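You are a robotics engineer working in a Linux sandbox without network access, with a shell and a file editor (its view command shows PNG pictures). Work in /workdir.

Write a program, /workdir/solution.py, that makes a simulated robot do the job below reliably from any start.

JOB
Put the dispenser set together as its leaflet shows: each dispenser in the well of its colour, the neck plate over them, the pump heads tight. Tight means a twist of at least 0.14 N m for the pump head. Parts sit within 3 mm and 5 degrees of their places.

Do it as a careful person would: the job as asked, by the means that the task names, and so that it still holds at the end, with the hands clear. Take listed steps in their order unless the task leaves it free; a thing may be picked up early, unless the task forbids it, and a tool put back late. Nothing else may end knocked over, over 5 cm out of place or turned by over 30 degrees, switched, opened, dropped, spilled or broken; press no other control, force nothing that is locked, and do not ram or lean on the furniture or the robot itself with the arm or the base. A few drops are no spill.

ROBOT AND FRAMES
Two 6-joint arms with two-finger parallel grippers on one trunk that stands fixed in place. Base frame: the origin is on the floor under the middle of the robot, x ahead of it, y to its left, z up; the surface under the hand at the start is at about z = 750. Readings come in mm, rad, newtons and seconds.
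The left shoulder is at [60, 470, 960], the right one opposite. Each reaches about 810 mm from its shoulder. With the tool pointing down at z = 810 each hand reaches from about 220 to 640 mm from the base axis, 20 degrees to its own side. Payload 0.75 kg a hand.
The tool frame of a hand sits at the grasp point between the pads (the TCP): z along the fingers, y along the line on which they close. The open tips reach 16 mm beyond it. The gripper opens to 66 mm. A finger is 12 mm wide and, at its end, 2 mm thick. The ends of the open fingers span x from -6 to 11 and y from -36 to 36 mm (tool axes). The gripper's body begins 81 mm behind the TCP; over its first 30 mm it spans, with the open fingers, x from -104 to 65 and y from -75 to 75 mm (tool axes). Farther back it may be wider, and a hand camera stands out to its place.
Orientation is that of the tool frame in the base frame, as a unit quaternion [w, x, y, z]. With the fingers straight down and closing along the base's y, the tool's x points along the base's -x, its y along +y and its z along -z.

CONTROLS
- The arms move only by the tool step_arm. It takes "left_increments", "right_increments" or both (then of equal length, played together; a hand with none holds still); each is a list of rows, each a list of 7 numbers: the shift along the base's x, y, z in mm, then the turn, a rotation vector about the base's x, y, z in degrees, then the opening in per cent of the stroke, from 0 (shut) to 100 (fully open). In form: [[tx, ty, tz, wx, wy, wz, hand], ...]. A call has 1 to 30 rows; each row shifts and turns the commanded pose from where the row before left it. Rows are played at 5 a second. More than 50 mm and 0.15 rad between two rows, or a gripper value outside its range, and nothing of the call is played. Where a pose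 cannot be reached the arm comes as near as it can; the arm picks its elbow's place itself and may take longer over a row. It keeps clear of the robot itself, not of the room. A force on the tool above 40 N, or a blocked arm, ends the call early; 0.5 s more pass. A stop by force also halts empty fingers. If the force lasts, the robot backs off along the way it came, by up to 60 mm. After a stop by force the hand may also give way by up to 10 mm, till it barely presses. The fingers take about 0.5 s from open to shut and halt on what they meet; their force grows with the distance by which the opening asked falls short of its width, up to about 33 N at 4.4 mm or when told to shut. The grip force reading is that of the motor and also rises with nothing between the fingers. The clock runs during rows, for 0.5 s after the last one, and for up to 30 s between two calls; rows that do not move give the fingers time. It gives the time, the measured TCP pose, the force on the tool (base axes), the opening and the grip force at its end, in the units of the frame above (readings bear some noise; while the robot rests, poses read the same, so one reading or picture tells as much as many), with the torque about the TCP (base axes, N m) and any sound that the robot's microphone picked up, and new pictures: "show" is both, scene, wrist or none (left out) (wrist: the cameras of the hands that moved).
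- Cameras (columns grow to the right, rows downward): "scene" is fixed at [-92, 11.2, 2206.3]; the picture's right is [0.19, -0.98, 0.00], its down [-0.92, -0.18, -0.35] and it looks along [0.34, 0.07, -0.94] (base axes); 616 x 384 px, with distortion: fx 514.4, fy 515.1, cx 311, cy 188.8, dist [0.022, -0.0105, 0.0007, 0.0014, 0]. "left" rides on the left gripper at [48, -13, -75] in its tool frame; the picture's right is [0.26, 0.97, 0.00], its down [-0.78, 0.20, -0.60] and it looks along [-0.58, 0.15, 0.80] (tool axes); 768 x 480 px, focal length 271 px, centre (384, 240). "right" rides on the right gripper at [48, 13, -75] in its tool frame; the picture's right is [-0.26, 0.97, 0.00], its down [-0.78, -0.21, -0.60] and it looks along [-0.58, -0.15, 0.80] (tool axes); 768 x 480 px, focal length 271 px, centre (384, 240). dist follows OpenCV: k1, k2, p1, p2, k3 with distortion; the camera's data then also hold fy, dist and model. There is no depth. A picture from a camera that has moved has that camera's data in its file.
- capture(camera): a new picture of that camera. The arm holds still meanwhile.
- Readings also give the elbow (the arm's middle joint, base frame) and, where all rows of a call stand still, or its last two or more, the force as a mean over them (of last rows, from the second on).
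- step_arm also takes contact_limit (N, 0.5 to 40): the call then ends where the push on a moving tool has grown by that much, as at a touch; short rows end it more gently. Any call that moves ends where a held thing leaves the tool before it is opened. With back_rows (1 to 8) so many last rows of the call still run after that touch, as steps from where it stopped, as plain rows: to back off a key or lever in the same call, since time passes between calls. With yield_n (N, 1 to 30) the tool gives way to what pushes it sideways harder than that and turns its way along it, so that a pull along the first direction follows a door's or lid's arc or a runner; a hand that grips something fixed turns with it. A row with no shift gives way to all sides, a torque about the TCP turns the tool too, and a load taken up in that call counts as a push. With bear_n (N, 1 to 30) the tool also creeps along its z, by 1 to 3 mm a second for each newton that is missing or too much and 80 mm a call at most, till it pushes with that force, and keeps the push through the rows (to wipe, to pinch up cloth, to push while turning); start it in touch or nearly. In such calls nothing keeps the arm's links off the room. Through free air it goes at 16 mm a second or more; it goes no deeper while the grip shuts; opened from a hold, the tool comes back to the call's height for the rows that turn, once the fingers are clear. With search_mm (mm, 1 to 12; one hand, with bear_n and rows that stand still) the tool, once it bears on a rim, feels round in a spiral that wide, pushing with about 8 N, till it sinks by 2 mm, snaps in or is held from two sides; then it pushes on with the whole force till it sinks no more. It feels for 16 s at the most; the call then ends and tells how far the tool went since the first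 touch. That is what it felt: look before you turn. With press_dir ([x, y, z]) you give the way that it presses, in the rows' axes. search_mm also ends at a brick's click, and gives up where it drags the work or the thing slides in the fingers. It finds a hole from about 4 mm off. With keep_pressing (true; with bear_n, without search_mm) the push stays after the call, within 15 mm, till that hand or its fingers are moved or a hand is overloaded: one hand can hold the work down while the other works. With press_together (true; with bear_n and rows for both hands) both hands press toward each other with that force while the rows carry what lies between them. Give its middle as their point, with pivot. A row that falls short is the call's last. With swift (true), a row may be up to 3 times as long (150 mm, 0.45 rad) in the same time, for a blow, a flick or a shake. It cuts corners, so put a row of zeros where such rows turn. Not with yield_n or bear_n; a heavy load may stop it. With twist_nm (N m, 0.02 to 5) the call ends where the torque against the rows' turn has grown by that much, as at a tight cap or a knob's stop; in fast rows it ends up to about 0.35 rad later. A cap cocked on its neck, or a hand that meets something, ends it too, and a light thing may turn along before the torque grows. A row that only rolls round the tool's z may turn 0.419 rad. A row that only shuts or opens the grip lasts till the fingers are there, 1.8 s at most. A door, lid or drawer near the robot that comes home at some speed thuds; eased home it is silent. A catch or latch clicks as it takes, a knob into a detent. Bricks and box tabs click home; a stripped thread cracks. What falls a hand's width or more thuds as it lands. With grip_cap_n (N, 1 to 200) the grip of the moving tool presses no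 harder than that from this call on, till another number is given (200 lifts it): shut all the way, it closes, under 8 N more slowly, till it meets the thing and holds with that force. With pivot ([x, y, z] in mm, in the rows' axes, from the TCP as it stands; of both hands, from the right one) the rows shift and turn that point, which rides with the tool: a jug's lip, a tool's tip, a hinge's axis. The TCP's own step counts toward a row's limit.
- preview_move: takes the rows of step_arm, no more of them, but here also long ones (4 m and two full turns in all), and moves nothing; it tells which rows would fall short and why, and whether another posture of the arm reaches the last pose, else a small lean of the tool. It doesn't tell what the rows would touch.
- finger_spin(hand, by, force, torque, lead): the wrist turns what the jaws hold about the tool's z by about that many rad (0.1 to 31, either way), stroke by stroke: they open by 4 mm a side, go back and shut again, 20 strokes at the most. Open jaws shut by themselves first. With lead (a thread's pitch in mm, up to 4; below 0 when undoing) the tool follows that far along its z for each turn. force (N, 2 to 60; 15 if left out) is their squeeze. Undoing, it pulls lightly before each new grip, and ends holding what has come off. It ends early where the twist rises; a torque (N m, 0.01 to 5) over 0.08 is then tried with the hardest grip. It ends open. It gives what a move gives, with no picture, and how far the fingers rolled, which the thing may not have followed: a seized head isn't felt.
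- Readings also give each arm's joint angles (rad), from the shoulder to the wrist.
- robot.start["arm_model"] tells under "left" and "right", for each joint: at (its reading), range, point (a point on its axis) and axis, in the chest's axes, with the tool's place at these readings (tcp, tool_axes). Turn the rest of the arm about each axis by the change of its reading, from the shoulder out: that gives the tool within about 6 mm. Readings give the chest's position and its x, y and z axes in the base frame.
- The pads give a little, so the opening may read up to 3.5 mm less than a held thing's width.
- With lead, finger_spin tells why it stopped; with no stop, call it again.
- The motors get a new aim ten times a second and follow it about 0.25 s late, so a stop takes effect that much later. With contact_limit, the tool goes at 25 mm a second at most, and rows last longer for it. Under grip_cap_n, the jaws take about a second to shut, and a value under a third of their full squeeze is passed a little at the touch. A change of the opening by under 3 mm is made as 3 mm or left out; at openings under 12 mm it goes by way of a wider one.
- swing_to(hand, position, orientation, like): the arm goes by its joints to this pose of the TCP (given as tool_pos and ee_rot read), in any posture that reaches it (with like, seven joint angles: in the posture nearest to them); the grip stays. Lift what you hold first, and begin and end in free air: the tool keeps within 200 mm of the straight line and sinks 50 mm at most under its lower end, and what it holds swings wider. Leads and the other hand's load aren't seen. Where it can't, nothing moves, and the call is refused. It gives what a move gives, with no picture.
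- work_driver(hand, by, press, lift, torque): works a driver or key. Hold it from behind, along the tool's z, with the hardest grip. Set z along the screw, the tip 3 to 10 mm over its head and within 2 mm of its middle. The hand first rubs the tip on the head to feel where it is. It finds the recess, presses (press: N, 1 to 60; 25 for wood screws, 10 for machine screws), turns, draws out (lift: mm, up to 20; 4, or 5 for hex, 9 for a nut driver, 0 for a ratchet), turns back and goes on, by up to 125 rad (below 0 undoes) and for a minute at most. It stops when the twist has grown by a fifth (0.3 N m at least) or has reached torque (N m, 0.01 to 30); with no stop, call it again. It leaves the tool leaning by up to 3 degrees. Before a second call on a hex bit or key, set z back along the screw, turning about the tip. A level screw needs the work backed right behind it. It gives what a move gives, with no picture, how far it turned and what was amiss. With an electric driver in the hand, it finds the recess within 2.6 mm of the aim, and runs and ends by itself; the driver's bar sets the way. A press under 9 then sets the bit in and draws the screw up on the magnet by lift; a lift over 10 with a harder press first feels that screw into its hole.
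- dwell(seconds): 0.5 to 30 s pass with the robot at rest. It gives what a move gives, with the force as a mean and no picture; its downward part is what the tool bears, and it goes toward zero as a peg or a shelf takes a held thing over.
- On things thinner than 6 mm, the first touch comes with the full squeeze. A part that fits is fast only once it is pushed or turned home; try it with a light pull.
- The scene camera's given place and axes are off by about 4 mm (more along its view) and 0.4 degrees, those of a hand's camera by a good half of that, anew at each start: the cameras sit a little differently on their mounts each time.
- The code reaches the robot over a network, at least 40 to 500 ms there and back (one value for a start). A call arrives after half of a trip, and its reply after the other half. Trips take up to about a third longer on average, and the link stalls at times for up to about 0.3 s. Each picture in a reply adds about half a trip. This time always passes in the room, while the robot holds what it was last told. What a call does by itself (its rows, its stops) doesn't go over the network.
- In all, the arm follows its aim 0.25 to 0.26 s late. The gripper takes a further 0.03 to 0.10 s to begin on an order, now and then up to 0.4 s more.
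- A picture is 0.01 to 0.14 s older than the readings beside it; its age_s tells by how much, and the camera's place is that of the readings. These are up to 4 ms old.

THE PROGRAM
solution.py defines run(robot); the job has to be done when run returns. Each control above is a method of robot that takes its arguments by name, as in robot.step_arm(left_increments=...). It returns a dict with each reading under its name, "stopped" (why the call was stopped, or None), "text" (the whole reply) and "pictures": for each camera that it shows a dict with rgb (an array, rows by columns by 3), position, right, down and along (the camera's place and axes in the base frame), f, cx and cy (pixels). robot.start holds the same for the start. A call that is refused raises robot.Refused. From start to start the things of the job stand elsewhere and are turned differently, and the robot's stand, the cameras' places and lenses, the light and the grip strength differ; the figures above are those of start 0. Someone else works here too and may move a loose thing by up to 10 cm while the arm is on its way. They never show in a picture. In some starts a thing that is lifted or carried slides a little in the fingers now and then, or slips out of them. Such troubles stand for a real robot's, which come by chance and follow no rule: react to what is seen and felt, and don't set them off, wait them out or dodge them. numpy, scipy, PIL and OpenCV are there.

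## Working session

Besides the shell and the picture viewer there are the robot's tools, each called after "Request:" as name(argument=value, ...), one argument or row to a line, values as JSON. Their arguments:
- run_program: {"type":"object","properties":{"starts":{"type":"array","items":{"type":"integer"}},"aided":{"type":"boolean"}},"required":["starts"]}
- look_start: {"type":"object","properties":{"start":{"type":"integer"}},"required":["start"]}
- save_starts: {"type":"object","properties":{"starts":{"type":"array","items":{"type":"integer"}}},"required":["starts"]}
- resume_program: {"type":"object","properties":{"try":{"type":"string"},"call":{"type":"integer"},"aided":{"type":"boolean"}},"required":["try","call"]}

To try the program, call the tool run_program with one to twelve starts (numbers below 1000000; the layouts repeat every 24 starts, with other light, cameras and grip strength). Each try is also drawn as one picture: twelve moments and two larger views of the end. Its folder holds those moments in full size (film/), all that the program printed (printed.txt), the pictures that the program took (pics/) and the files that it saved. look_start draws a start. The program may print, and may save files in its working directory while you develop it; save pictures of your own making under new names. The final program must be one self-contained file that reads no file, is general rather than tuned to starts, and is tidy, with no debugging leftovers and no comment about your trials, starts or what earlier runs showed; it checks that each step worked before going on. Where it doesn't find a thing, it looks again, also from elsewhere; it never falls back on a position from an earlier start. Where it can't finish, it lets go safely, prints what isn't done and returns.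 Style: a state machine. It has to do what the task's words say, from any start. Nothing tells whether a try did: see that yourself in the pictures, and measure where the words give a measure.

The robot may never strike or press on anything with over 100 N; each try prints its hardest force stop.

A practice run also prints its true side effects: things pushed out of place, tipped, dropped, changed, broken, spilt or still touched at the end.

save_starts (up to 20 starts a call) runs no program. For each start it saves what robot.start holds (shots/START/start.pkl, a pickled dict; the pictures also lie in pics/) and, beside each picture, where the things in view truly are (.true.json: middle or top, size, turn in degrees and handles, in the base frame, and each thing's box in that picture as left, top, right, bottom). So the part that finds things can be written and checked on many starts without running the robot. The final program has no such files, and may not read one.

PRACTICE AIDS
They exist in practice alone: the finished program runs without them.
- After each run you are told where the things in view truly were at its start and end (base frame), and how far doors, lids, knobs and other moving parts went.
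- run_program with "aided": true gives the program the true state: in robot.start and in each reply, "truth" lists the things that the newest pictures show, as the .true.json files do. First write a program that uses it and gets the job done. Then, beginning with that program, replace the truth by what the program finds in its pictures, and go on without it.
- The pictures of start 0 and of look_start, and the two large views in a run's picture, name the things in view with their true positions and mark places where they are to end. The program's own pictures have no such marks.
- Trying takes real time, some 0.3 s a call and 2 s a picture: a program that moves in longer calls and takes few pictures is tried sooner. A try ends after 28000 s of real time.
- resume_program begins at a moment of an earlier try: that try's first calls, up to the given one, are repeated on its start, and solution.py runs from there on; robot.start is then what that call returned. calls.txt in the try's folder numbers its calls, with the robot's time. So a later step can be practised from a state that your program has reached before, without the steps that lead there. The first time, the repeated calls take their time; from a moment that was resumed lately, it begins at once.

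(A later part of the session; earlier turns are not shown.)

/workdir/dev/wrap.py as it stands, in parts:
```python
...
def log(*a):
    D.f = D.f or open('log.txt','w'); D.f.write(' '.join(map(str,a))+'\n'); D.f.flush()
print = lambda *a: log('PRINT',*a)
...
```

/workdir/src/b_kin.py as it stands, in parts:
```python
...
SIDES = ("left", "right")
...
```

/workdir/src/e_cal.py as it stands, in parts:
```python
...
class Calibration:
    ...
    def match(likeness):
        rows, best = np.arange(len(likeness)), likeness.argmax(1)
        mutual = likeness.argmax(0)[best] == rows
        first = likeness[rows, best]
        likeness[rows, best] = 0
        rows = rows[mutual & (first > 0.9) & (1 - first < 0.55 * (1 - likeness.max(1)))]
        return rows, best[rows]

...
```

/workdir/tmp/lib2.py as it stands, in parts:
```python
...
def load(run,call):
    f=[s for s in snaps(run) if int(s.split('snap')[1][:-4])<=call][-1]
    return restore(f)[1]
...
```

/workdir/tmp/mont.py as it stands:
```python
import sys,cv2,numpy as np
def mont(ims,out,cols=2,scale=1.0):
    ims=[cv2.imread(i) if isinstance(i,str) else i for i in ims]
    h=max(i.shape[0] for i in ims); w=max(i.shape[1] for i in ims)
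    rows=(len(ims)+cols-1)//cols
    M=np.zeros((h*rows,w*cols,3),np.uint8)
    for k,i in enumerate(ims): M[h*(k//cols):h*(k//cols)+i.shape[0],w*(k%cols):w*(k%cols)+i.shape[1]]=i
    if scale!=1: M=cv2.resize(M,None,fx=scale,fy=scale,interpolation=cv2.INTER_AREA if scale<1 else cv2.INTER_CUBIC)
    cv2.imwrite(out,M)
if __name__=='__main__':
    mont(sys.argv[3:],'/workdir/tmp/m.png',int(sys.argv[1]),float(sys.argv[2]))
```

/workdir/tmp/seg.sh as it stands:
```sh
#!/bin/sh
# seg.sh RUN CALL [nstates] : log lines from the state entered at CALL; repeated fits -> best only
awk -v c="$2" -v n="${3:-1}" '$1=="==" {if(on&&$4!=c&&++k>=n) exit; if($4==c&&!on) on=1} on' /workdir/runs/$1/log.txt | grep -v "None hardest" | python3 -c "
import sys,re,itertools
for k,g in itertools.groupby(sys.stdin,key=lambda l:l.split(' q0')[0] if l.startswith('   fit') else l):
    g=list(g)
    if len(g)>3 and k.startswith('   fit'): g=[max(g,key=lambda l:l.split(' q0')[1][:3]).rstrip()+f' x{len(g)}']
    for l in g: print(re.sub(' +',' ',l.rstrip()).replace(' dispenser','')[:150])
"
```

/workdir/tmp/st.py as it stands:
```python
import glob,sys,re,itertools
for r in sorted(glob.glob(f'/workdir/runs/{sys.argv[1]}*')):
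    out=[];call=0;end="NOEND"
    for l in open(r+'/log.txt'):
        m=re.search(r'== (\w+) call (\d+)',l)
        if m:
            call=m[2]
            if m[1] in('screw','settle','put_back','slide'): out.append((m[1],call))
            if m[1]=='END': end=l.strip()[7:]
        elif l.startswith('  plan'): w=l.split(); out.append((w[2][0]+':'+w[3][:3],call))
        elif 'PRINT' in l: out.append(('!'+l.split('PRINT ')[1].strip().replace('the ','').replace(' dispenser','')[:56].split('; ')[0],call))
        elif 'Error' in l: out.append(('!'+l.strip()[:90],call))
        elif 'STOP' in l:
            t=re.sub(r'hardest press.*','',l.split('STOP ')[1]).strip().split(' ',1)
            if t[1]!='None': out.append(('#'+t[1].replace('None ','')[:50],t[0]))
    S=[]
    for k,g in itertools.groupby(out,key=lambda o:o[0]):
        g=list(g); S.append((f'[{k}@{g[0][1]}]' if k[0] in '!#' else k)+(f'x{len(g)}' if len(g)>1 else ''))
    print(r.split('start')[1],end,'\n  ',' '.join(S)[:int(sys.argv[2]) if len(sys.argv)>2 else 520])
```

Request:
run_program(
  starts=[120,122,124,126,131,132,133,134,137,138,139,141],
  aided=true,
)

```text
start 120: the program ran to its end; ended at 2146 s after 1313 calls; force stops 0; side effects: none; picture: runs/033_start120/film.png
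truly, at the start (base frame, mm): dispenser caddy middle [483.0, -56.0, 779.0], turned -90.0 degrees; shampoo dispenser middle [536.0, 84.0, 814.0], turned -171.0 degrees; shower gel dispenser middle [398.0, 153.0, 814.0], turned 25.0 degrees; body lotion dispenser middle [514.0, 177.0, 814.0], turned -18.0 degrees; neck plate middle [396.0, 3.0, 762.0], turned -74.0 degrees; pump head middle [398.0, -330.0, 760.0], turned -110.0 degrees; pump head middle [363.0, -84.0, 770.0], turned 159.0 degrees; pump head middle [524.0, -306.0, 769.0], turned 160.0 degrees; work board middle [438.0, -56.0, 785.0], turned -90.0 degrees; dispenser set leaflet middle [642.0, 449.0, 883.0], turned -89.0 degrees; yellow t-shirt middle [423.0, 524.0, 784.0], its own corners (two of the hem, then the upper outer ends) [[327.0, 492.0, 753.0], [419.0, 489.0, 751.0], [492.0, 452.0, 754.0], [389.0, 619.0, 751.0]], the middle of its top edge [518.0, 564.0, 761.0], 23% lying open; blue towel middle [437.0, -462.0, 771.0], its own corners [[443.0, -417.0, 753.0], [511.0, -529.0, 753.0], [442.0, -580.0, 758.0], [334.0, -377.0, 754.0]], 29% lying open
truly, at the end (base frame, mm): dispenser caddy middle [404.0, -106.0, 779.0], turned -94.0 degrees; shampoo dispenser middle [407.0, -48.0, 822.0], turned 175.0 degrees; shower gel dispenser middle [404.0, -105.0, 822.0], turned -94.0 degrees; body lotion dispenser middle [400.0, -164.0, 822.0], turned 85.0 degrees; neck plate middle [403.0, -106.0, 858.0], turned -94.0 degrees; pump head middle [409.0, -44.0, 857.0], turned 158.0 degrees; pump head middle [408.0, -107.0, 857.0], turned 69.0 degrees; pump head middle [398.0, -168.0, 857.0], turned -30.0 degrees; yellow t-shirt middle [423.0, 524.0, 784.0], its own corners (two of the hem, then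 the upper outer ends) [[327.0, 492.0, 753.0], [419.0, 489.0, 751.0], [492.0, 452.0, 754.0], [389.0, 619.0, 751.0]], the middle of its top edge [518.0, 564.0, 761.0], 23% lying open; blue towel middle [437.0, -461.0, 771.0], its own corners [[443.0, -417.0, 753.0], [511.0, -529.0, 753.0], [442.0, -580.0, 758.0], [332.0, -376.0, 754.0]], 29% lying open; dispenser set leaflet middle [642.0, 449.0, 883.0], turned -89.0 degrees

start 122: the program ran to its end; ended at 1658 s after 1043 calls; force stops 0; side effects: none; picture: runs/033_start122/film.png
truly, at the start (base frame, mm): dispenser caddy middle [395.0, 105.0, 779.0], turned -103.0 degrees; shampoo dispenser middle [404.0, 243.0, 814.0], turned 35.0 degrees; shower gel dispenser middle [269.0, 244.0, 814.0], turned -91.0 degrees; body lotion dispenser middle [280.0, 357.0, 772.0], turned -20.0 degrees; neck plate middle [264.0, 85.0, 762.0], turned 75.0 degrees; pump head middle [276.0, -127.0, 771.0], turned -92.0 degrees; pump head middle [427.0, -52.0, 770.0], turned -3.0 degrees; pump head middle [347.0, -71.0, 770.0], turned -36.0 degrees; work board middle [347.0, 47.0, 785.0], turned -91.0 degrees; white box middle [612.0, -100.0, 825.0], turned -93.0 degrees; blue towel middle [337.0, -362.0, 771.0], its own corners [[343.0, -317.0, 753.0], [411.0, -429.0, 753.0], [342.0, -480.0, 758.0], [234.0, -277.0, 754.0]], 29% lying open; dispenser set leaflet middle [526.0, 559.0, 883.0], turned -90.0 degrees; yellow t-shirt middle [323.0, 624.0, 784.0], its own corners (two of the hem, then the upper outer ends) [[227.0, 592.0, 753.0], [319.0, 589.0, 751.0], [392.0, 552.0, 754.0], [289.0, 719.0, 751.0]], the middle of its top edge [418.0, 664.0, 761.0], 23% lying open
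truly, at the end (base frame, mm): dispenser caddy middle [395.0, 105.0, 779.0], turned -103.0 degrees; shampoo dispenser middle [408.0, 161.0, 822.0], turned 76.0 degrees; shower gel dispenser middle [396.0, 105.0, 822.0], turned -13.0 degrees; body lotion dispenser middle [382.0, 48.0, 822.0], turned -104.0 degrees; neck plate middle [396.0, 104.0, 858.0], turned -103.0 degrees; pump head middle [409.0, 157.0, 857.0], turned 15.0 degrees; pump head middle [386.0, 51.0, 857.0], turned 123.0 degrees; pump head middle [395.0, 101.0, 857.0], turned -12.0 degrees; blue towel middle [337.0, -362.0, 771.0], its own corners [[343.0, -317.0, 753.0], [411.0, -429.0, 753.0], [342.0, -480.0, 758.0], [234.0, -277.0, 754.0]], 29% lying open; yellow t-shirt middle [323.0, 624.0, 784.0], its own corners (two of the hem, then the upper outer ends) [[227.0, 592.0, 753.0], [319.0, 589.0, 751.0], [392.0, 552.0, 754.0], [289.0, 719.0, 751.0]], the middle of its top edge [418.0, 664.0, 761.0], 23% lying open; dispenser set leaflet middle [526.0, 559.0, 883.0], turned -90.0 degrees

start 124: the program ran to its end; ended at 2202 s after 1292 calls; force stops 0; side effects: none; picture: runs/033_start124/film.png
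truly, at the start (base frame, mm): dispenser caddy middle [374.0, 52.0, 779.0], turned -90.0 degrees; shampoo dispenser middle [303.0, 363.0, 772.0], turned -116.0 degrees; shower gel dispenser middle [399.0, 210.0, 814.0], turned 0.0 degrees; body lotion dispenser middle [366.0, 290.0, 814.0], turned 45.0 degrees; neck plate middle [237.0, 0.0, 762.0], turned 98.0 degrees; pump head middle [270.0, -62.0, 781.0], turned -121.0 degrees; pump head middle [319.0, -182.0, 775.0], turned 30.0 degrees; pump head middle [338.0, -76.0, 770.0], turned 91.0 degrees; work board middle [329.0, 52.0, 785.0], turned -90.0 degrees; blue towel middle [337.0, -362.0, 771.0], its own corners [[343.0, -317.0, 753.0], [411.0, -429.0, 753.0], [342.0, -480.0, 758.0], [234.0, -277.0, 754.0]], 29% lying open; white box middle [612.0, -100.0, 825.0], turned -93.0 degrees; dispenser set leaflet middle [535.0, 535.0, 883.0], turned -90.0 degrees; thick USB cable middle [720.0, 116.0, 759.0]
truly, at the end (base frame, mm): dispenser caddy middle [374.0, 53.0, 779.0], turned -91.0 degrees; shampoo dispenser middle [375.0, 111.0, 822.0], turned -2.0 degrees; shower gel dispenser middle [374.0, 53.0, 822.0], turned 179.0 degrees; body lotion dispenser middle [373.0, -5.0, 822.0], turned 88.0 degrees; neck plate middle [374.0, 53.0, 858.0], turned 89.0 degrees; pump head middle [375.0, 58.0, 857.0], turned 174.0 degrees; pump head middle [376.0, -2.0, 857.0], turned 143.0 degrees; pump head middle [377.0, 107.0, 857.0], turned 33.0 degrees; blue towel middle [337.0, -362.0, 771.0], its own corners [[343.0, -317.0, 753.0], [411.0, -429.0, 753.0], [342.0, -480.0, 758.0], [234.0, -277.0, 754.0]], 29% lying open; yellow t-shirt middle [323.0, 624.0, 784.0], its own corners (two of the hem, then the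 upper outer ends) [[227.0, 592.0, 753.0], [319.0, 589.0, 751.0], [392.0, 552.0, 754.0], [289.0, 719.0, 751.0]], the middle of its top edge [418.0, 664.0, 761.0], 23% lying open; dispenser set leaflet middle [535.0, 535.0, 883.0], turned -90.0 degrees

start 126: the program ran to its end; ended at 1901 s after 1188 calls; force stops 0; side effects: none; picture: runs/033_start126/film.png
truly, at the start (base frame, mm): dispenser caddy middle [447.0, 50.0, 779.0], turned -90.0 degrees; shampoo dispenser middle [587.0, 147.0, 772.0], turned -43.0 degrees; shower gel dispenser middle [329.0, 205.0, 814.0], turned 71.0 degrees; body lotion dispenser middle [500.0, 277.0, 814.0], turned 84.0 degrees; neck plate middle [350.0, 39.0, 762.0], turned -90.0 degrees; pump head middle [273.0, -129.0, 770.0], turned 141.0 degrees; pump head middle [365.0, 88.0, 770.0], turned 89.0 degrees; pump head middle [439.0, -91.0, 770.0], turned 65.0 degrees; work board middle [402.0, 50.0, 785.0], turned -90.0 degrees; dispenser set leaflet middle [584.0, 539.0, 883.0], turned -88.0 degrees; blue towel middle [387.0, -362.0, 771.0], its own corners [[393.0, -317.0, 753.0], [461.0, -429.0, 753.0], [392.0, -480.0, 758.0], [284.0, -277.0, 754.0]], 29% lying open; white box middle [662.0, -100.0, 825.0], turned -93.0 degrees; yellow t-shirt middle [373.0, 624.0, 784.0], its own corners (two of the hem, then the upper outer ends) [[277.0, 592.0, 753.0], [369.0, 589.0, 751.0], [442.0, 552.0, 754.0], [339.0, 719.0, 751.0]], the middle of its top edge [468.0, 664.0, 761.0], 23% lying open
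truly, at the end (base frame, mm): dispenser caddy middle [386.0, 83.0, 779.0], turned -92.0 degrees; shampoo dispenser middle [388.0, 141.0, 822.0], turned 176.0 degrees; shower gel dispenser middle [386.0, 82.0, 822.0], turned -2.0 degrees; body lotion dispenser middle [384.0, 25.0, 822.0], turned -3.0 degrees; neck plate middle [386.0, 82.0, 858.0], turned -92.0 degrees; pump head middle [385.0, 29.0, 857.0], turned 173.0 degrees; pump head middle [388.0, 87.0, 857.0], turned 153.0 degrees; pump head middle [390.0, 145.0, 857.0], turned 153.0 degrees; blue towel middle [387.0, -362.0, 771.0], its own corners [[393.0, -317.0, 753.0], [461.0, -429.0, 753.0], [392.0, -480.0, 758.0], [284.0, -277.0, 754.0]], 29% lying open; yellow t-shirt middle [373.0, 624.0, 784.0], its own corners (two of the hem, then the upper outer ends) [[277.0, 592.0, 753.0], [369.0, 589.0, 751.0], [442.0, 552.0, 754.0], [339.0, 719.0, 751.0]], the middle of its top edge [468.0, 664.0, 761.0], 23% lying open; dispenser set leaflet middle [584.0, 539.0, 883.0], turned -88.0 degrees

start 131: the program ran to its end; ended at 2187 s after 1246 calls; force stops 0; side effects: none; picture: runs/033_start131/film.png
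truly, at the start (base frame, mm): dispenser caddy middle [397.0, 0.0, 779.0], turned -90.0 degrees; shampoo dispenser middle [537.0, 54.0, 772.0], turned -6.0 degrees; shower gel dispenser middle [456.0, 214.0, 814.0], turned 43.0 degrees; body lotion dispenser middle [341.0, 215.0, 814.0], turned 28.0 degrees; neck plate middle [249.0, -7.0, 762.0], turned 89.0 degrees; pump head middle [286.0, -272.0, 763.0], turned -109.0 degrees; pump head middle [290.0, 60.0, 770.0], turned 86.0 degrees; pump head middle [341.0, -144.0, 770.0], turned 118.0 degrees; work board middle [352.0, 0.0, 785.0], turned -90.0 degrees; dispenser set leaflet middle [525.0, 511.0, 883.0], turned -90.0 degrees; white box middle [612.0, -150.0, 825.0], turned -93.0 degrees; yellow t-shirt middle [323.0, 574.0, 784.0], its own corners (two of the hem, then the upper outer ends) [[227.0, 542.0, 753.0], [319.0, 539.0, 751.0], [392.0, 502.0, 754.0], [289.0, 669.0, 751.0]], the middle of its top edge [418.0, 614.0, 761.0], 23% lying open; blue towel middle [337.0, -412.0, 771.0], its own corners [[343.0, -367.0, 753.0], [411.0, -479.0, 753.0], [342.0, -530.0, 758.0], [234.0, -327.0, 754.0]], 29% lying open; thick USB cable middle [720.0, 66.0, 759.0]
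truly, at the end (base frame, mm): dispenser caddy middle [300.0, -4.0, 779.0], turned -86.0 degrees; shampoo dispenser middle [295.0, 53.0, 822.0], turned -175.0 degrees; shower gel dispenser middle [300.0, -4.0, 822.0], turned 93.0 degrees; body lotion dispenser middle [304.0, -62.0, 822.0], turned -86.0 degrees; neck plate middle [300.0, -4.0, 858.0], turned -85.0 degrees; pump head middle [298.0, 0.0, 857.0], turned -166.0 degrees; pump head middle [295.0, 49.0, 857.0], turned 5.0 degrees; pump head middle [300.0, -64.0, 857.0], turned -72.0 degrees; blue towel middle [337.0, -412.0, 771.0], its own corners [[343.0, -367.0, 753.0], [411.0, -479.0, 753.0], [342.0, -530.0, 758.0], [233.0, -327.0, 754.0]], 29% lying open; yellow t-shirt middle [323.0, 574.0, 784.0], its own corners (two of the hem, then the upper outer ends) [[227.0, 542.0, 753.0], [319.0, 539.0, 751.0], [392.0, 502.0, 754.0], [289.0, 669.0, 751.0]], the middle of its top edge [418.0, 614.0, 761.0], 23% lying open; dispenser set leaflet middle [525.0, 511.0, 883.0], turned -90.0 degrees

start 132: the program ran to its end; ended at 2265 s after 1223 calls; force stops 0; side effects: none; picture: runs/033_start132/film.png
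truly, at the start (base frame, mm): dispenser caddy middle [447.0, 0.0, 779.0], turned -90.0 degrees; shampoo dispenser middle [377.0, 190.0, 814.0], turned -119.0 degrees; shower gel dispenser middle [286.0, 132.0, 814.0], turned 36.0 degrees; body lotion dispenser middle [510.0, 134.0, 814.0], turned 20.0 degrees; neck plate middle [339.0, -51.0, 762.0], turned -65.0 degrees; pump head middle [282.0, -234.0, 776.0], turned 172.0 degrees; pump head middle [372.0, -75.0, 777.0], turned 50.0 degrees; pump head middle [422.0, -168.0, 775.0], turned -159.0 degrees; work board middle [402.0, 0.0, 785.0], turned -90.0 degrees; blue towel middle [387.0, -412.0, 771.0], its own corners [[393.0, -367.0, 753.0], [461.0, -479.0, 753.0], [392.0, -530.0, 758.0], [284.0, -327.0, 754.0]], 29% lying open
truly, at the end (base frame, mm): dispenser caddy middle [400.0, 32.0, 779.0], turned -96.0 degrees; shampoo dispenser middle [406.0, 90.0, 822.0], turned 83.0 degrees; shower gel dispenser middle [400.0, 32.0, 822.0], turned -96.0 degrees; body lotion dispenser middle [395.0, -25.0, 822.0], turned -97.0 degrees; neck plate middle [401.0, 33.0, 858.0], turned 85.0 degrees; pump head middle [409.0, 87.0, 857.0], turned 38.0 degrees; pump head middle [402.0, 36.0, 857.0], turned 152.0 degrees; pump head middle [398.0, -22.0, 857.0], turned 130.0 degrees; blue towel middle [387.0, -412.0, 771.0], its own corners [[393.0, -367.0, 753.0], [461.0, -479.0, 753.0], [392.0, -530.0, 758.0], [284.0, -327.0, 754.0]], 29% lying open; yellow t-shirt middle [373.0, 574.0, 784.0], its own corners (two of the hem, then the upper outer ends) [[277.0, 542.0, 753.0], [369.0, 539.0, 751.0], [442.0, 502.0, 754.0], [339.0, 669.0, 751.0]], the middle of its top edge [468.0, 614.0, 761.0], 23% lying open;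 dispenser set leaflet middle [585.0, 485.0, 883.0], turned -90.0 degrees

start 133: the program ran to its end; ended at 1611 s after 1138 calls; force stops 0; side effects: none; picture: runs/033_start133/film.png
truly, at the start (base frame, mm): dispenser caddy middle [397.0, -50.0, 779.0], turned -90.0 degrees; shampoo dispenser middle [242.0, 25.0, 814.0], turned 1.0 degrees; shower gel dispenser middle [316.0, 158.0, 814.0], turned -149.0 degrees; body lotion dispenser middle [422.0, 85.0, 814.0], turned -30.0 degrees; neck plate middle [284.0, -127.0, 762.0], turned -85.0 degrees; pump head middle [302.0, -224.0, 778.0], turned -101.0 degrees; pump head middle [327.0, -98.0, 775.0], turned -31.0 degrees; pump head middle [352.0, -155.0, 770.0], turned -14.0 degrees; work board middle [352.0, -50.0, 785.0], turned -90.0 degrees; white box middle [612.0, -200.0, 825.0], turned -93.0 degrees; blue towel middle [337.0, -462.0, 771.0], its own corners [[343.0, -417.0, 753.0], [411.0, -529.0, 753.0], [342.0, -580.0, 758.0], [234.0, -377.0, 754.0]], 29% lying open
truly, at the end (base frame, mm): dispenser caddy middle [384.0, -34.0, 779.0], turned -82.0 degrees; shampoo dispenser middle [376.0, 23.0, 822.0], turned -83.0 degrees; shower gel dispenser middle [384.0, -35.0, 822.0], turned 98.0 degrees; body lotion dispenser middle [392.0, -92.0, 822.0], turned -83.0 degrees; neck plate middle [385.0, -34.0, 858.0], turned -82.0 degrees; pump head middle [394.0, -88.0, 857.0], turned 152.0 degrees; pump head middle [378.0, 27.0, 857.0], turned 154.0 degrees; pump head middle [387.0, -32.0, 857.0], turned 138.0 degrees; blue towel middle [337.0, -462.0, 771.0], its own corners [[343.0, -417.0, 753.0], [411.0, -529.0, 753.0], [342.0, -580.0, 758.0], [234.0, -377.0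, 754.0]], 29% lying open; yellow t-shirt middle [323.0, 524.0, 784.0], its own corners (two of the hem, then the upper outer ends) [[227.0, 492.0, 753.0], [319.0, 489.0, 751.0], [392.0, 452.0, 754.0], [289.0, 619.0, 751.0]], the middle of its top edge [418.0, 564.0, 761.0], 23% lying open; dispenser set leaflet middle [536.0, 452.0, 883.0], turned -90.0 degrees; work board middle [352.0, -50.0, 785.0], turned -90.0 degrees

start 134: the program ran to its end; ended at 2854 s after 1525 calls; force stops 0; side effects: none; picture: runs/033_start134/film.png
truly, at the start (base frame, mm): dispenser caddy middle [397.0, -50.0, 779.0], turned -90.0 degrees; shampoo dispenser middle [342.0, 117.0, 814.0], turned 18.0 degrees; shower gel dispenser middle [257.0, 120.0, 814.0], turned -50.0 degrees; body lotion dispenser middle [354.0, 191.0, 814.0], turned 0.0 degrees; neck plate middle [298.0, -189.0, 762.0], turned -2.0 degrees; pump head middle [230.0, -115.0, 770.0], turned 125.0 degrees; pump head middle [246.0, -231.0, 784.0], turned -150.0 degrees; pump head middle [370.0, -328.0, 762.0], turned -113.0 degrees; blue towel middle [337.0, -462.0, 771.0], its own corners [[343.0, -417.0, 753.0], [411.0, -529.0, 753.0], [342.0, -580.0, 758.0], [234.0, -377.0, 754.0]], 29% lying open; work board middle [352.0, -50.0, 785.0], turned -90.0 degrees; white box middle [612.0, -200.0, 825.0], turned -93.0 degrees
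truly, at the end (base frame, mm): dispenser caddy middle [397.0, -50.0, 779.0], turned -91.0 degrees; shampoo dispenser middle [397.0, 8.0, 822.0], turned 178.0 degrees; shower gel dispenser middle [396.0, -49.0, 822.0], turned 179.0 degrees; body lotion dispenser middle [396.0, -108.0, 822.0], turned -2.0 degrees; neck plate middle [397.0, -50.0, 858.0], turned 88.0 degrees; pump head middle [398.0, -45.0, 857.0], turned 156.0 degrees; pump head middle [397.0, -103.0, 857.0], turned 170.0 degrees; pump head middle [398.0, 13.0, 857.0], turned 163.0 degrees; blue towel middle [337.0, -462.0, 771.0], its own corners [[343.0, -417.0, 753.0], [411.0, -529.0, 753.0], [342.0, -580.0, 758.0], [234.0, -377.0, 754.0]], 29% lying open; yellow t-shirt middle [323.0, 524.0, 784.0], its own corners (two of the hem, then the upper outer ends) [[227.0, 492.0, 753.0], [319.0, 489.0, 751.0], [392.0, 452.0, 754.0], [289.0, 619.0, 751.0]], the middle of its top edge [418.0, 564.0, 761.0], 23% lying open; dispenser set leaflet middle [533.0, 451.0, 883.0], turned -91.0 degrees; work board middle [352.0, -50.0, 785.0], turned -90.0 degrees

start 137: the program ran to its end; ended at 2535 s after 1260 calls; force stops 0; side effects: none; picture: runs/033_start137/film.png
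truly, at the start (base frame, mm): dispenser caddy middle [455.0, 57.0, 779.0], turned -100.0 degrees; shampoo dispenser middle [559.0, 141.0, 814.0], turned -20.0 degrees; shower gel dispenser middle [401.0, 218.0, 814.0], turned -139.0 degrees; body lotion dispenser middle [595.0, 264.0, 814.0], turned 132.0 degrees; neck plate middle [463.0, -90.0, 762.0], turned 10.0 degrees; pump head middle [358.0, 108.0, 765.0], turned 155.0 degrees; pump head middle [364.0, -167.0, 766.0], turned 178.0 degrees; pump head middle [604.0, -83.0, 770.0], turned -4.0 degrees; work board middle [502.0, 50.0, 785.0], turned -90.0 degrees; blue towel middle [487.0, -362.0, 771.0], its own corners [[493.0, -317.0, 753.0], [561.0, -429.0, 753.0], [492.0, -480.0, 758.0], [384.0, -277.0, 754.0]], 29% lying open
truly, at the end (base frame, mm): dispenser caddy middle [425.0, 110.0, 779.0], turned -89.0 degrees; shampoo dispenser middle [424.0, 168.0, 822.0], turned -91.0 degrees; shower gel dispenser middle [425.0, 109.0, 822.0], turned 91.0 degrees; body lotion dispenser middle [425.0, 52.0, 822.0], turned 89.0 degrees; neck plate middle [424.0, 109.0, 858.0], turned 91.0 degrees; pump head middle [427.0, 164.0, 857.0], turned 36.0 degrees; pump head middle [421.0, 110.0, 857.0], turned -96.0 degrees; pump head middle [426.0, 56.0, 857.0], turned 169.0 degrees; blue towel middle [487.0, -362.0, 771.0], its own corners [[493.0, -317.0, 753.0], [561.0, -429.0, 753.0], [492.0, -480.0, 758.0], [384.0, -277.0, 754.0]], 29% lying open; yellow t-shirt middle [473.0, 624.0, 784.0], its own corners (two of the hem, then the upper outer ends) [[377.0, 592.0, 753.0], [469.0, 589.0, 751.0], [542.0, 552.0, 754.0], [439.0, 719.0, 751.0]], the middle of its top edge [568.0, 664.0, 761.0], 23% lying open

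start 138: the program ran to its end; ended at 2129 s after 1147 calls; force stops 0; side effects: none; picture: runs/033_start138/film.png
truly, at the start (base frame, mm): dispenser caddy middle [397.0, 0.0, 779.0], turned -90.0 degrees; shampoo dispenser middle [314.0, 128.0, 814.0], turned 97.0 degrees; shower gel dispenser middle [254.0, 230.0, 814.0], turned -154.0 degrees; body lotion dispenser middle [393.0, 225.0, 814.0], turned -124.0 degrees; neck plate middle [280.0, -30.0, 762.0], turned -93.0 degrees; pump head middle [319.0, 39.0, 774.0], turned 169.0 degrees; pump head middle [236.0, -169.0, 770.0], turned 138.0 degrees; pump head middle [235.0, -110.0, 765.0], turned -113.0 degrees; work board middle [352.0, 0.0, 785.0], turned -90.0 degrees; white box middle [612.0, -150.0, 825.0], turned -93.0 degrees; blue towel middle [337.0, -412.0, 771.0], its own corners [[343.0, -367.0, 753.0], [411.0, -479.0, 753.0], [342.0, -530.0, 758.0], [234.0, -327.0, 754.0]], 29% lying open
truly, at the end (base frame, mm): dispenser caddy middle [361.0, -28.0, 779.0], turned -89.0 degrees; shampoo dispenser middle [360.0, 30.0, 822.0], turned 90.0 degrees; shower gel dispenser middle [362.0, -28.0, 822.0], turned 1.0 degrees; body lotion dispenser middle [362.0, -86.0, 822.0], turned -91.0 degrees; neck plate middle [361.0, -28.0, 858.0], turned -90.0 degrees; pump head middle [364.0, 27.0, 857.0], turned 56.0 degrees; pump head middle [363.0, -82.0, 857.0], turned 165.0 degrees; pump head middle [361.0, -23.0, 857.0], turned -169.0 degrees; blue towel middle [337.0, -412.0, 771.0], its own corners [[343.0, -367.0, 753.0], [411.0, -479.0, 753.0], [342.0, -530.0, 758.0], [234.0, -327.0, 754.0]], 29% lying open; yellow t-shirt middle [323.0, 574.0, 784.0], its own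 corners (two of the hem, then the upper outer ends) [[227.0, 542.0, 753.0], [319.0, 539.0, 751.0], [392.0, 502.0, 754.0], [289.0, 669.0, 751.0]], the middle of its top edge [418.0, 614.0, 761.0], 23% lying open; dispenser set leaflet middle [533.0, 485.0, 883.0], turned -90.0 degrees

start 139: the program ran to its end; ended at 2337 s after 1419 calls; force stops 0; side effects: none; picture: runs/033_start139/film.png
truly, at the start (base frame, mm): dispenser caddy middle [423.0, 72.0, 779.0], turned -96.0 degrees; shampoo dispenser middle [505.0, 199.0, 814.0], turned -48.0 degrees; shower gel dispenser middle [339.0, 214.0, 814.0], turned 76.0 degrees; body lotion dispenser middle [413.0, 294.0, 814.0], turned 88.0 degrees; neck plate middle [310.0, 74.0, 762.0], turned -113.0 degrees; pump head middle [358.0, -24.0, 775.0], turned -73.0 degrees; pump head middle [288.0, -182.0, 770.0], turned -150.0 degrees; pump head middle [476.0, -108.0, 773.0], turned 74.0 degrees; work board middle [402.0, 50.0, 785.0], turned -90.0 degrees; blue towel middle [387.0, -362.0, 771.0], its own corners [[393.0, -317.0, 753.0], [461.0, -429.0, 753.0], [392.0, -480.0, 758.0], [284.0, -277.0, 754.0]], 29% lying open; white box middle [662.0, -100.0, 825.0], turned -93.0 degrees
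truly, at the end (base frame, mm): dispenser caddy middle [413.0, 123.0, 779.0], turned -79.0 degrees; shampoo dispenser middle [401.0, 180.0, 822.0], turned -170.0 degrees; shower gel dispenser middle [412.0, 122.0, 822.0], turned -79.0 degrees; body lotion dispenser middle [424.0, 66.0, 822.0], turned 11.0 degrees; neck plate middle [412.0, 123.0, 858.0], turned 101.0 degrees; pump head middle [413.0, 127.0, 857.0], turned 174.0 degrees; pump head middle [406.0, 178.0, 857.0], turned 74.0 degrees; pump head middle [425.0, 70.0, 857.0], turned 167.0 degrees; blue towel middle [387.0, -362.0, 771.0], its own corners [[393.0, -317.0, 753.0], [461.0, -429.0, 753.0], [392.0, -480.0, 758.0], [284.0, -277.0, 754.0]], 29% lying open; yellow t-shirt middle [373.0, 624.0, 784.0], its own corners (two of the hem, then the upper outer ends) [[277.0, 592.0, 753.0], [369.0, 589.0, 751.0], [442.0, 552.0, 754.0], [339.0, 719.0, 751.0]], the middle of its top edge [468.0, 664.0, 761.0], 23% lying open; dispenser set leaflet middle [585.0, 535.0, 883.0], turned -90.0 degrees

start 141: the program ran to its end; ended at 1637 s after 1089 calls; force stops 0; side effects: none; picture: runs/033_start141/film.png
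truly, at the start (base frame, mm): dispenser caddy middle [486.0, -7.0, 779.0], turned 119.0 degrees; shampoo dispenser middle [445.0, 269.0, 772.0], turned 144.0 degrees; shower gel dispenser middle [374.0, 90.0, 814.0], turned 18.0 degrees; body lotion dispenser middle [549.0, 140.0, 814.0], turned -145.0 degrees; neck plate middle [345.0, -81.0, 762.0], turned -109.0 degrees; pump head middle [337.0, -327.0, 772.0], turned -120.0 degrees; pump head middle [420.0, -176.0, 770.0], turned -65.0 degrees; pump head middle [525.0, -191.0, 770.0], turned 63.0 degrees; work board middle [452.0, -50.0, 785.0], turned -90.0 degrees; blue towel middle [437.0, -462.0, 771.0], its own corners [[443.0, -417.0, 753.0], [511.0, -529.0, 753.0], [442.0, -580.0, 758.0], [331.0, -377.0, 753.0]], 28% lying open
truly, at the end (base frame, mm): dispenser caddy middle [390.0, 17.0, 779.0], turned 96.0 degrees; shampoo dispenser middle [396.0, -40.0, 822.0], turned 4.0 degrees; shower gel dispenser middle [389.0, 18.0, 822.0], turned -84.0 degrees; body lotion dispenser middle [384.0, 75.0, 822.0], turned 94.0 degrees; neck plate middle [389.0, 17.0, 858.0], turned -84.0 degrees; pump head middle [385.0, 17.0, 857.0], turned -75.0 degrees; pump head middle [391.0, -40.0, 857.0], turned -99.0 degrees; pump head middle [385.0, 80.0, 857.0], turned 167.0 degrees; yellow t-shirt middle [423.0, 524.0, 784.0], its own corners (two of the hem, then the upper outer ends) [[327.0, 492.0, 753.0], [419.0, 489.0, 751.0], [492.0, 452.0, 754.0], [389.0, 619.0, 751.0]], the middle of its top edge [518.0, 564.0, 761.0], 23% lying open; blue towel middle [436.0, -461.0, 771.0], its own corners [[443.0, -417.0, 753.0], [511.0, -529.0, 753.0], [441.0, -580.0, 758.0], [328.0, -368.0, 754.0]], 29% lying open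; dispenser set leaflet middle [635.0, 435.0, 883.0], turned -90.0 degrees
```

```bash
cd /workdir; python3 tmp/st.py 033 900; cat > tmp/tw.py <<'E'
import glob,sys,re
for r in sorted(glob.glob(f'/workdir/runs/{sys.argv[1]}*')):
    L=[l for l in open(r+'/log.txt')]
    tw=[];out=[]
    for l in L:
        m=re.match(r'((?: -?\d+)+)\s',l)
        if m: tw+=m[1].split()
        if 'stroke tight' in l:
            if 'True' in l: out.append(' '.join(tw[-6:])+' '+l.split()[-1])
            tw=[]
        if 'screwed' in l: out[-1]+=' '+l.split()[1]+' '+l.split()[-1]
    print(r[-3:],' | '.join(out))
E
python3 tmp/tw.py 033
```

```text
120 call 1313 sim 2145.6 real 2658 cpu 138 
   l:pur r:pur l:ora l:tea l:pum l:nec r:cad slide [!SLIDE: caddy is not where it was@436] l:pum screw r:pum screw r:pum [!RELEASE: pump head is not where it was@987] l:pum screw [!The set is put together.@1300]
122 call 1043 sim 1658.0 real 2198 cpu 89 
   l:pur l:ora l:tea l:nec l:pum screw r:pum screw l:pumx2 screw [!The set is put together.@1032]
124 call 1292 sim 2202.2 real 2587 cpu 106 
   l:tea [!CARRY: no free way for arm@131] put_back l:tea l:pur l:ora l:pum r:nec [!PICK: fingers did not close on neck plate@401] l:nec l:pum screw r:pumx2 screw l:pum [!RELEASE: pump head is not where it was@1038] l:pum screw [!The set is put together.@1280]
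126 call 1188 sim 1901.2 real 2375 cpu 101 
   l:tea slide l:tea slide l:teax2 l:pur l:ora l:pum l:nec l:cad slide l:pum screw l:pum screw r:pum l:pum screw [!The set is put together.@1177]
131 call 1246 sim 2187.3 real 2710 cpu 125 
   l:pur l:teax2 l:ora l:pum l:nec r:cad slide l:pum screw r:pum screw r:pum [!RELEASE: pump head is not where it was@961] l:pum screw [!The set is put together.@1232]
132 call 1223 sim 2264.3 real 2806 cpu 103 
   l:pur l:ora l:tea l:pum r:nec l:cad slide r:pum screw r:pumx2 [#right hand out of reach, approached as far as the @803]x2 [#the right wrist leant on something, up to 8 N@805] screw r:pumx2 l:pum screw [!The set is put together.@1210]
133 call 1138 sim 1610.8 real 2134 cpu 92 
   r:pur l:ora l:tea r:pum l:nec l:cad slide r:pum screw r:pum screw l:pum screw [!The set is put together.@1127]
134 call 1525 sim 2854.0 real 3285 cpu 265 
   l:pur l:ora l:tea l:pum [!CHOOSE: no part can be moved safely@351] [!LOOK_AGAIN: a teal was not found@351]x2 [!LOOK_AGAIN: a orange was not found@462]x3 r:pum r:nec l:pum screw [#stopped in row 1 (right hand): the held thing left@987] [!SCREW: right arm was stopped: stopped in row 1 (right ha@828] screw r:pum screw r:pum l:pum screw [!The set is put together.@1515]
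137 call 1260 sim 2534.4 real 2925 cpu 112 
   l:pur l:ora l:tea r:nec [!RELEASE: neck plate is not where it was@371] l:nec l:cad slide r:pum screw r:pumx2 screw l:pumx2 screw [!The set is put together.@1247]
138 call 1147 sim 2129.1 real 2637 cpu 106 
   l:pur l:ora l:tea l:pumx2 r:nec r:cad slide l:pum screw l:pum screw l:pum screw [!The set is put together.@1133]
139 call 1419 sim 2337.2 real 2701 cpu 119 
   l:pur l:ora l:tea l:nec l:cad slide l:pum screw r:pum [!LIFT: pump head does not lie in fingers as it should@597] put_back r:pum [!LIFT: pump head does not lie in fingers as it should@683] put_back r:pum [!LIFT: pump head does not lie in fingers as it should@764] put_back r:pum [!LIFT: pump head does not lie in fingers as it should@853] put_back r:pum l:pum screw r:pumx2 screw [!The set is put together.@1406]
141 call 1089 sim 1637.4 real 2078 cpu 80 
   l:teax2 l:ora l:pur l:nec l:cad slide r:pum screw r:pum screw r:pumx2 screw [!The set is put together.@1076]
120 23 18 11 28 27 12 z-6.4 z-5.9 z857.0 | 20 18 21 27 25 25 z-6.6 z-5.9 z857.0 | 17 12 21 20 20 12 z-6.4 z-5.8 z857.0
122 11 16 18 20 24 11 z-7.1 z-6.2 z857.0 | 23 17 12 25 26 14 z-6.6 z-6.4 z857.0 | 19 17 21 30 38 31 z-6.8 z-6.8 z857.0
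124 6 3 8 24 31 22 z-6.2 z-6.4 z857.0 | 28 32 19 z-6.4 z-6.2 z857.0 | 21 27 27 19 z-6.0 z-6.0 z857.0
126 2 6 18 25 30 28 z-6.5 z-6.0 z857.0 | 8 18 27 24 31 18 z-6.1 z-6.1 z857.0 | 24 20 23 29 36 29 z-6.4 z-5.7 z857.0
131 25 20 19 31 30 14 z-6.5 z-5.9 z857.0 | 18 15 21 26 24 15 z-6.6 z-6.0 z857.0 | 27 12 z-6.7 z-6.2 z857.0
132 7 14 25 23 25 11 z-6.2 z-6.2 z857.0 | 29 20 21 23 25 14 z-6.9 z-6.2 z857.0 | 21 26 30 20 z-6.2 z-6.3 z857.0
133 24 28 31 25 z-6.3 z-5.7 z857.0 | 4 17 22 23 29 17 z-5.6 z-5.8 z857.0 | 10 4 21 26 27 17 z-6.0 z-5.5 z857.0
134 22 18 24 26 23 8 z-8.5 z-8.2 z857.0 | 12 11 15 28 23 13 z-7.5 z-7.2 z857.0 | 1 13 21 23 22 0 z-8.5 z-8.2 z857.0
137 5 1 21 24 27 15 z-6.2 z-5.6 z857.0 | 3 8 19 28 31 20 z-6.1 z-6.7 z857.0 | 17 24 29 25 17 z-5.8 z-5.7 z857.0
138 11 18 23 29 28 17 z-6.3 z-6.0 z857.0 | 4 20 24 25 30 16 z-5.5 z-6.3 z857.0 | 25 19 24 26 18 z-6.3 z-5.8 z857.0
139 5 12 24 30 33 16 z-6.3 z-5.9 z857.0 | 4 2 22 21 27 18 z-6.3 z-6.3 z857.0 | 4 4 23 25 27 18 z-5.8 z-6.2 z857.0
141 9 8 19 27 29 21 z-6.4 z-6.3 z857.0 | 0 17 23 27 26 22 z-6.2 z-6.0 z857.0 | 5 11 24 25 31 24 z-6.0 z-6.0 z857.0
```

```bash
cd /workdir; python3 tmp/tw.py 030; cat > tmp/t1.py <<'E'
exec(open('/workdir/tmp/lib2.py').read())
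np.set_printoptions(precision=3,suppress=True,linewidth=200)
for d in sorted(glob.glob('/workdir/runs/033*')):
    S=pickle.load(open(d+'/servo.pkl','rb')); o=''
    for sd in SIDES:
        for sg in (1,-1):
            T=[-s[5]@s[3][:3,2] for s in S if s[1]==sd and s[8]=='follow' and s[2][0][5]*sg>.2 and not s[7]]
            o+=' %s%+d %.3f±%.3f'%(sd[0],sg,np.mean(T),np.std(T))
    R=np.array([-s[5]@s[3][:3,2] for s in S if s[8]=='roll' and s[2][0][5]>.2]); R=R[R<.12]
    O=[p[6] for p,s in zip(S,S[1:]) if s[8]=='roll' and p[8]!='roll']
    print(d[-3:],o,'roll %.3f±%.3f'%(R.mean(),R.std()),min(O),max(O))
E
python3 tmp/t1.py
```

```text
101 16 17 16 26 26 18 z-6.4 z-6.2 z857.0 | 16 12 20 24 31 15 z-6.1 z-6.2 z857.0 | 20 17 28 30 21 z-6.6 z-6.4 z857.0
103 24 26 19 28 27 14 z-6.2 z-6.1 z857.0 | 3 19 22 24 23 15 z-6.0 z-6.0 z857.0 | 25 22 19 z-6.1 z-5.9 z857.0
104 7 18 24 28 27 14 z-6.1 z-6.2 z857.0 | 5 18 24 23 29 21 z-6.0 z-6.1 z857.0 | 11 17 21 24 27 19 z-6.6 z-6.0 z857.0
105 6 7 23 30 29 16 z-6.2 z-6.0 z857.0 | 14 13 20 24 27 17 z-6.4 z-6.0 z857.0 | 8 21 22 26 30 17 z-6.1 z-6.5 z857.0
106 -0 14 21 28 31 18 z-7.3 z-6.0 z857.0 | 3 6 25 26 17 z-6.5 z-6.2 z857.0 | 7 15 19 26 27 16 z-6.0 z-6.3 z857.0
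t87 6 17 20 30 29 22 z-5.6 z-5.9 z857.0 | 8 24 24 32 21 z-6.6 z-6.0 z857.0 | 4 12 18 23 29 22 z-6.2 z-6.2 z857.0
t88 
t92 
t94 4 2 10 24 29 16 z-5.8 z-5.9 z857.0 | 2 9 20 25 23 10 z-6.4 z-6.3 z857.0
t95 3 12 24 27 34 23 z-6.0 z-5.9 z857.0 | 3 2 10 25 26 19 z-5.0 z-5.1 z857.0 | 3 2 11 24 36 28 z-5.7 z-5.7 z857.0
t97 24 18 22 33 45 39 z-6.5 z-6.1 z857.0 | 2 16 22 24 30 12 z-6.3 z-6.0 z857.0 | 2 5 20 24 28 15 z-5.2 z-5.5 z857.0
t99 6 6 21 22 29 17 z-6.3 z-6.2 z857.0 | 4 3 21 25 26 17 z-6.3 z-6.0 z857.0 | 3 15 18 24 25 16 z-6.7 z-7.1 z857.0
120  l+1 0.008±0.030 l-1 -0.007±0.037 r+1 0.004±0.028 r-1 -0.004±0.026 roll 0.035±0.023 17.0 17.2
122  l+1 0.010±0.027 l-1 -0.012±0.025 r+1 0.001±0.025 r-1 -0.019±0.019 roll 0.040±0.025 17.2 17.2
124  l+1 0.009±0.025 l-1 -0.009±0.026 r+1 0.005±0.036 r-1 -0.010±0.029 roll 0.041±0.020 17.0 17.0
126  l+1 0.010±0.034 l-1 -0.012±0.026 r+1 0.007±0.031 r-1 -0.009±0.024 roll 0.041±0.022 16.9 17.3
131  l+1 0.015±0.023 l-1 -0.006±0.026 r+1 0.002±0.029 r-1 -0.012±0.024 roll 0.037±0.023 17.1 17.5
132  l+1 -0.004±0.031 l-1 0.000±0.030 r+1 -0.001±0.025 r-1 -0.014±0.027 roll 0.039±0.022 16.9 17.3
133  l+1 0.002±0.031 l-1 -0.008±0.024 r+1 0.001±0.026 r-1 -0.003±0.029 roll 0.043±0.022 17.0 17.1
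134  l+1 0.002±0.029 l-1 -0.003±0.036 r+1 0.013±0.030 r-1 -0.011±0.025 roll 0.040±0.024 17.0 17.4
137  l+1 0.012±0.030 l-1 -0.008±0.025 r+1 0.007±0.030 r-1 -0.011±0.030 roll 0.038±0.024 16.8 17.2
138  l+1 0.002±0.027 l-1 -0.005±0.027 r+1 0.001±0.028 r-1 -0.011±0.030 roll 0.044±0.021 16.8 17.2
139  l+1 0.007±0.029 l-1 -0.008±0.026 r+1 -0.006±0.032 r-1 -0.004±0.030 roll 0.037±0.025 16.9 17.3
141  l+1 0.002±0.034 l-1 0.005±0.024 r+1 0.014±0.026 r-1 0.002±0.029 roll 0.043±0.023 16.9 17.3
```

```bash
cd /workdir && grep -n "STOP 80[0-9]" runs/033_start132/log.txt | grep -v "None hardest" | cut -c1-400; grep "^==" runs/033_start132/log.txt | awk '$4>760 && $4<840' | cut -c1-40 | tr '\n' ';'; echo; sh tmp/seg.sh 033_start132 $(grep "^== choose" runs/033_start132/log.txt | awk '$4<803{c=$4} END{print c}') 6 | cut -c1-200
```

```text
727:  STOP 803 None right hand out of reach, approached as far as the arm can: row 1 (row 1: the arm would meet the robot's body; short by 6.0 mm and 0.0 rad)
728:  STOP 804 None right hand out of reach, approached as far as the arm can: row 2 (row 2: the arm would meet the robot's body; short by 6.0 mm and 0.0 rad)
729:  STOP 805 None the right wrist leant on something, up to 8 N
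== lower call 761 sim 1461.5 real 1800 c;== release call 784 sim 1487.6 real 1857;== choose call 811 sim 1518.7 real 1905 ;== screw call 819 sim 1543.1 real 1928 c;
== choose call 733 sim 1400.5 real 1713 cpu 75
 plan 3.0 right pump head merit 40 w29/48 from [ 323.7 -103.3 771.4] tilt 11 to [398.1 -30. 862.5] tilt 79 at [ 3.9 0. 19.8]
== pick call 733 sim 1400.5 real 1714 cpu 76
 glide l 1mm to [ 270. 400. 1080.] calls 0 left 1.1 dF [0. 0. 0.] o65.9 #736
 glide l 1mm to [ 270. 400. 1080.] calls 0 left 1.1 dF [0. 0. 0.] o65.9 #736
 fit refit pump head n2 q0.63 d[-0.1 0.4 0.1][-0.4 -0.1 -0.5] err[-5.1 0.7 6.5] tilt 90.1/90 z770.0
 glide r 1mm to [ 328.9 -131.6 824.4] calls 0 left 0.8 dF [0. 0. 0.] o47.9 #743
 glide r 1mm to [ 328.9 -131.6 824.4] calls 0 left 0.8 dF [0. 0. 0.] o47.9 #743
 fit confirm pump head n1 q0.73 d[-0.2 0. -1. ][-0.5 -0.1 -0.2] err[-5.2 0.8 5.5] tilt 89.5/90 z770.0
 fit refit pump head n3 q0.66 d[-0.1 0.2 -0. ][-0.5 -0.1 -0.2] err[-5.2 0.9 6.5] tilt 89.6/90 z770.0
 glide r 51mm to [ 326.9 -122.2 775.5] calls 6 left 1.0 dF [0.4 0.4 0.8] o47.9 #750
== lift call 751 sim 1439.2 real 1762 cpu 77
 glide r 45mm to [ 324.9 -120.4 820.1] calls 3 left 1.4 dF [ 7.4 5.9 -6.4] o26.6 #754
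 fit measure_hold pump head n1 q0.70 d[-1. -2.9 -5.2][-3.5 -0.5 1.7] err[-6.5 -1.9 -0.9] tilt 86.5/91 z817.0
 replan 3.0 right pump head merit 5 w29/48 from [ 323.7 -103.3 771.4] tilt 15 to [398.1 -30. 862.5] tilt 75 at [ 7.8 -1. 15.5]
== carry call 755 sim 1443.9 real 1773 cpu 77
 glide r 3mm to [391.2 -26.3 968. ] calls 0 left 3.0 dF [0. 0. 0.] o26.3 #758
 glide r 18mm to [391.2 -26.3 953. ] calls 1 left 0.6 dF [ 1.5 1.5 -0.2] o26.3 #759
== lower call 761 sim 1461.5 real 1800 cpu 78
 glide r 1mm to [391.2 -26.3 953. ] calls 0 left 0.6 dF [0. 0. 0.] o26.3 #761
 fit measure_hold pump head n2 q0.60 d[-7.6 4.1 -1.8][ 2.3 4.4 -0.1] err[-6.9 -0.2 1.5] tilt 16.7/21 z936.0 x28
 fit sight_seat neck n2 q0.77 d[-0.2 0. -0. ][ 0. -0. 0.]
 glide r 20mm to [395.9 -29.1 954.8] calls 2 left 2.0 dF [ 0.5 -1. 0.5] o26.3 #765
 reg q0.00 d[0. 0. 0.][0. 0. 0.] #767
 fit measure_hold pump head n2 q0.64 d[-2.1 1.1 0.5][2.2 3.9 0. ] err[-9.5 0.8 1.3] tilt 4.4/5 z939.0
 fit sight_seat neck n2 q0.76 d[-0.3 0.1 -0. ][ 0. -0. 0.]
 glide r 6mm to [396.8 -29.6 954.3] calls 1 left 1.4 dF [-1.6 -1.3 -1.4] o26.3 #768
 reg q0.00 d[0. 0. 0.][0. 0. 0.] #770
 fit measure_hold pump head n2 q0.63 d[0.3 0.3 0.2][ 0. -0.1 -0. ] err[-9.2 1.1 1. ] tilt 0.5/0 z936.0
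 fit sight_seat neck n2 q0.75 d[-0.2 -0. -0. ][ 0. -0. 0.]
 glide r 7mm to [396.6 -29.8 946.1] calls 1 left 1.0 dF [ 0.5 -0.5 0.9] o26.3 #771
 glide r 46mm to [396.6 -29.8 901.1] calls 4 left 1.4 dF [-1.6 -4.7 -0.3] o26.3 #775
 reg q0.67 d[ 1.8 -2.3 -0.8][0. 0.4 0. ] #776
 fit measure_hold pump head n2 q0.62 d[ 0. 0.4 -1.5][ 0.2 0.3 -0. ] err[-9.1 0.4 -0.9] tilt 0.5/0 z883.0
 fit measure_hold pump head n2 q0.64 d[ 2.6 -0.4 -3.3][ -3.7 -11. -0. ] err[-9.1 0.4 -0.9] tilt 0.6/0 z883.0
 fit sight_seat neck n2 q0.63 d[ 0.5 -0.5 0.2][ 0. 0. -0.]
 glide r 5mm to [397.1 -30.5 894.8] calls 3 left 0.7 dF [0.5 0.8 1.5] o26.3 #780
 glide r 12mm to [397.1 -30.5 883.3] calls 4 left 5.6 dF [-0.9 1.4 0.9] o26.3 #784
== release call 784 sim 1487.6 real 1857 cpu 80
 reg q0.42 d[1.5 0.1 0.8][-0. -0.2 0.3] #787
 fit refit pump head n2 q0.69 d[-1.5 -0.9 -0.4][3.5 9. 0.1] err[-9.3 -0. 0.5] tilt 9.1/9 z871.0 x9
 glide r 4mm to [398.9 -25.6 888.7] calls 4 left 1.7 dF [ 1.2 1.5 -3.7] o34.2 #791
 glide r 11mm to [395.3 -35.5 888.8] calls 3 left 1.5 dF [ 2.3 7.4 -2.4] o34.6 #794
 glide r 7mm to [397.1 -30.5 888.7] calls 2 left 1.2 dF [-0.5 -2.6 0.3] o34.2 #796
 reg q0.49 d[ 0.7 -0.3 0.9][ 0. -0.3 -0.3] #798
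 fit refit pump head n2 q0.68 d[-0. -0.1 5.4][1. 0.3 0. ] err[-8.8 0.2 0.6] tilt 0.8/0 z863.0 x9
 STOP 803 None right hand out of reach, approached as far as the arm can: row 1 (row 1: the arm would meet the robot's body; short by 6.0 mm and 0.0 r
 STOP 804 None right hand out of reach, approached as far as the arm can: row 2 (row 2: the arm would meet the robot's body; short by 6.0 mm and 0.0 r
 STOP 805 None the right wrist leant on something, up to 8 N
 glide r 50mm to [350. -13.5 884.2] calls 6 left 27.7 dF [-1.6 -8.6 5.8] o40.3 #805
 glide r 60mm to [375. -25.3 944.9] calls 3 left 0.6 dF [ 2.3 11.7 -5.8] o40.3 #808
 reg q0.49 d[1.1 0.4 0. ][-0. -0.1 -0. ] #811
 fit refit pump head n2 q0.69 d[-0.1 0. -0.3][-0.2 0.2 0. ] err[-8.8 0.2 0.3] tilt 0.7/0 z863.0 x9
== choose call 811 sim 1518.7 real 1905 cpu 82
 glide l 3mm to [ 270. 400. 1080.] calls 0 left 2.5 dF [0. 0. 0.] o65.9 #812
 glide l 3mm to [ 270. 400. 1080.] calls 0 left 2.5 dF [0. 0. 0.] o65.9 #812
 fit refit pump head n2 q0.63 d[ 0.2 0. -0.6][-0.4 -1. 0. ] err[-8.7 0.2 -0.4] tilt 0.5/0 z863.0 x9
```

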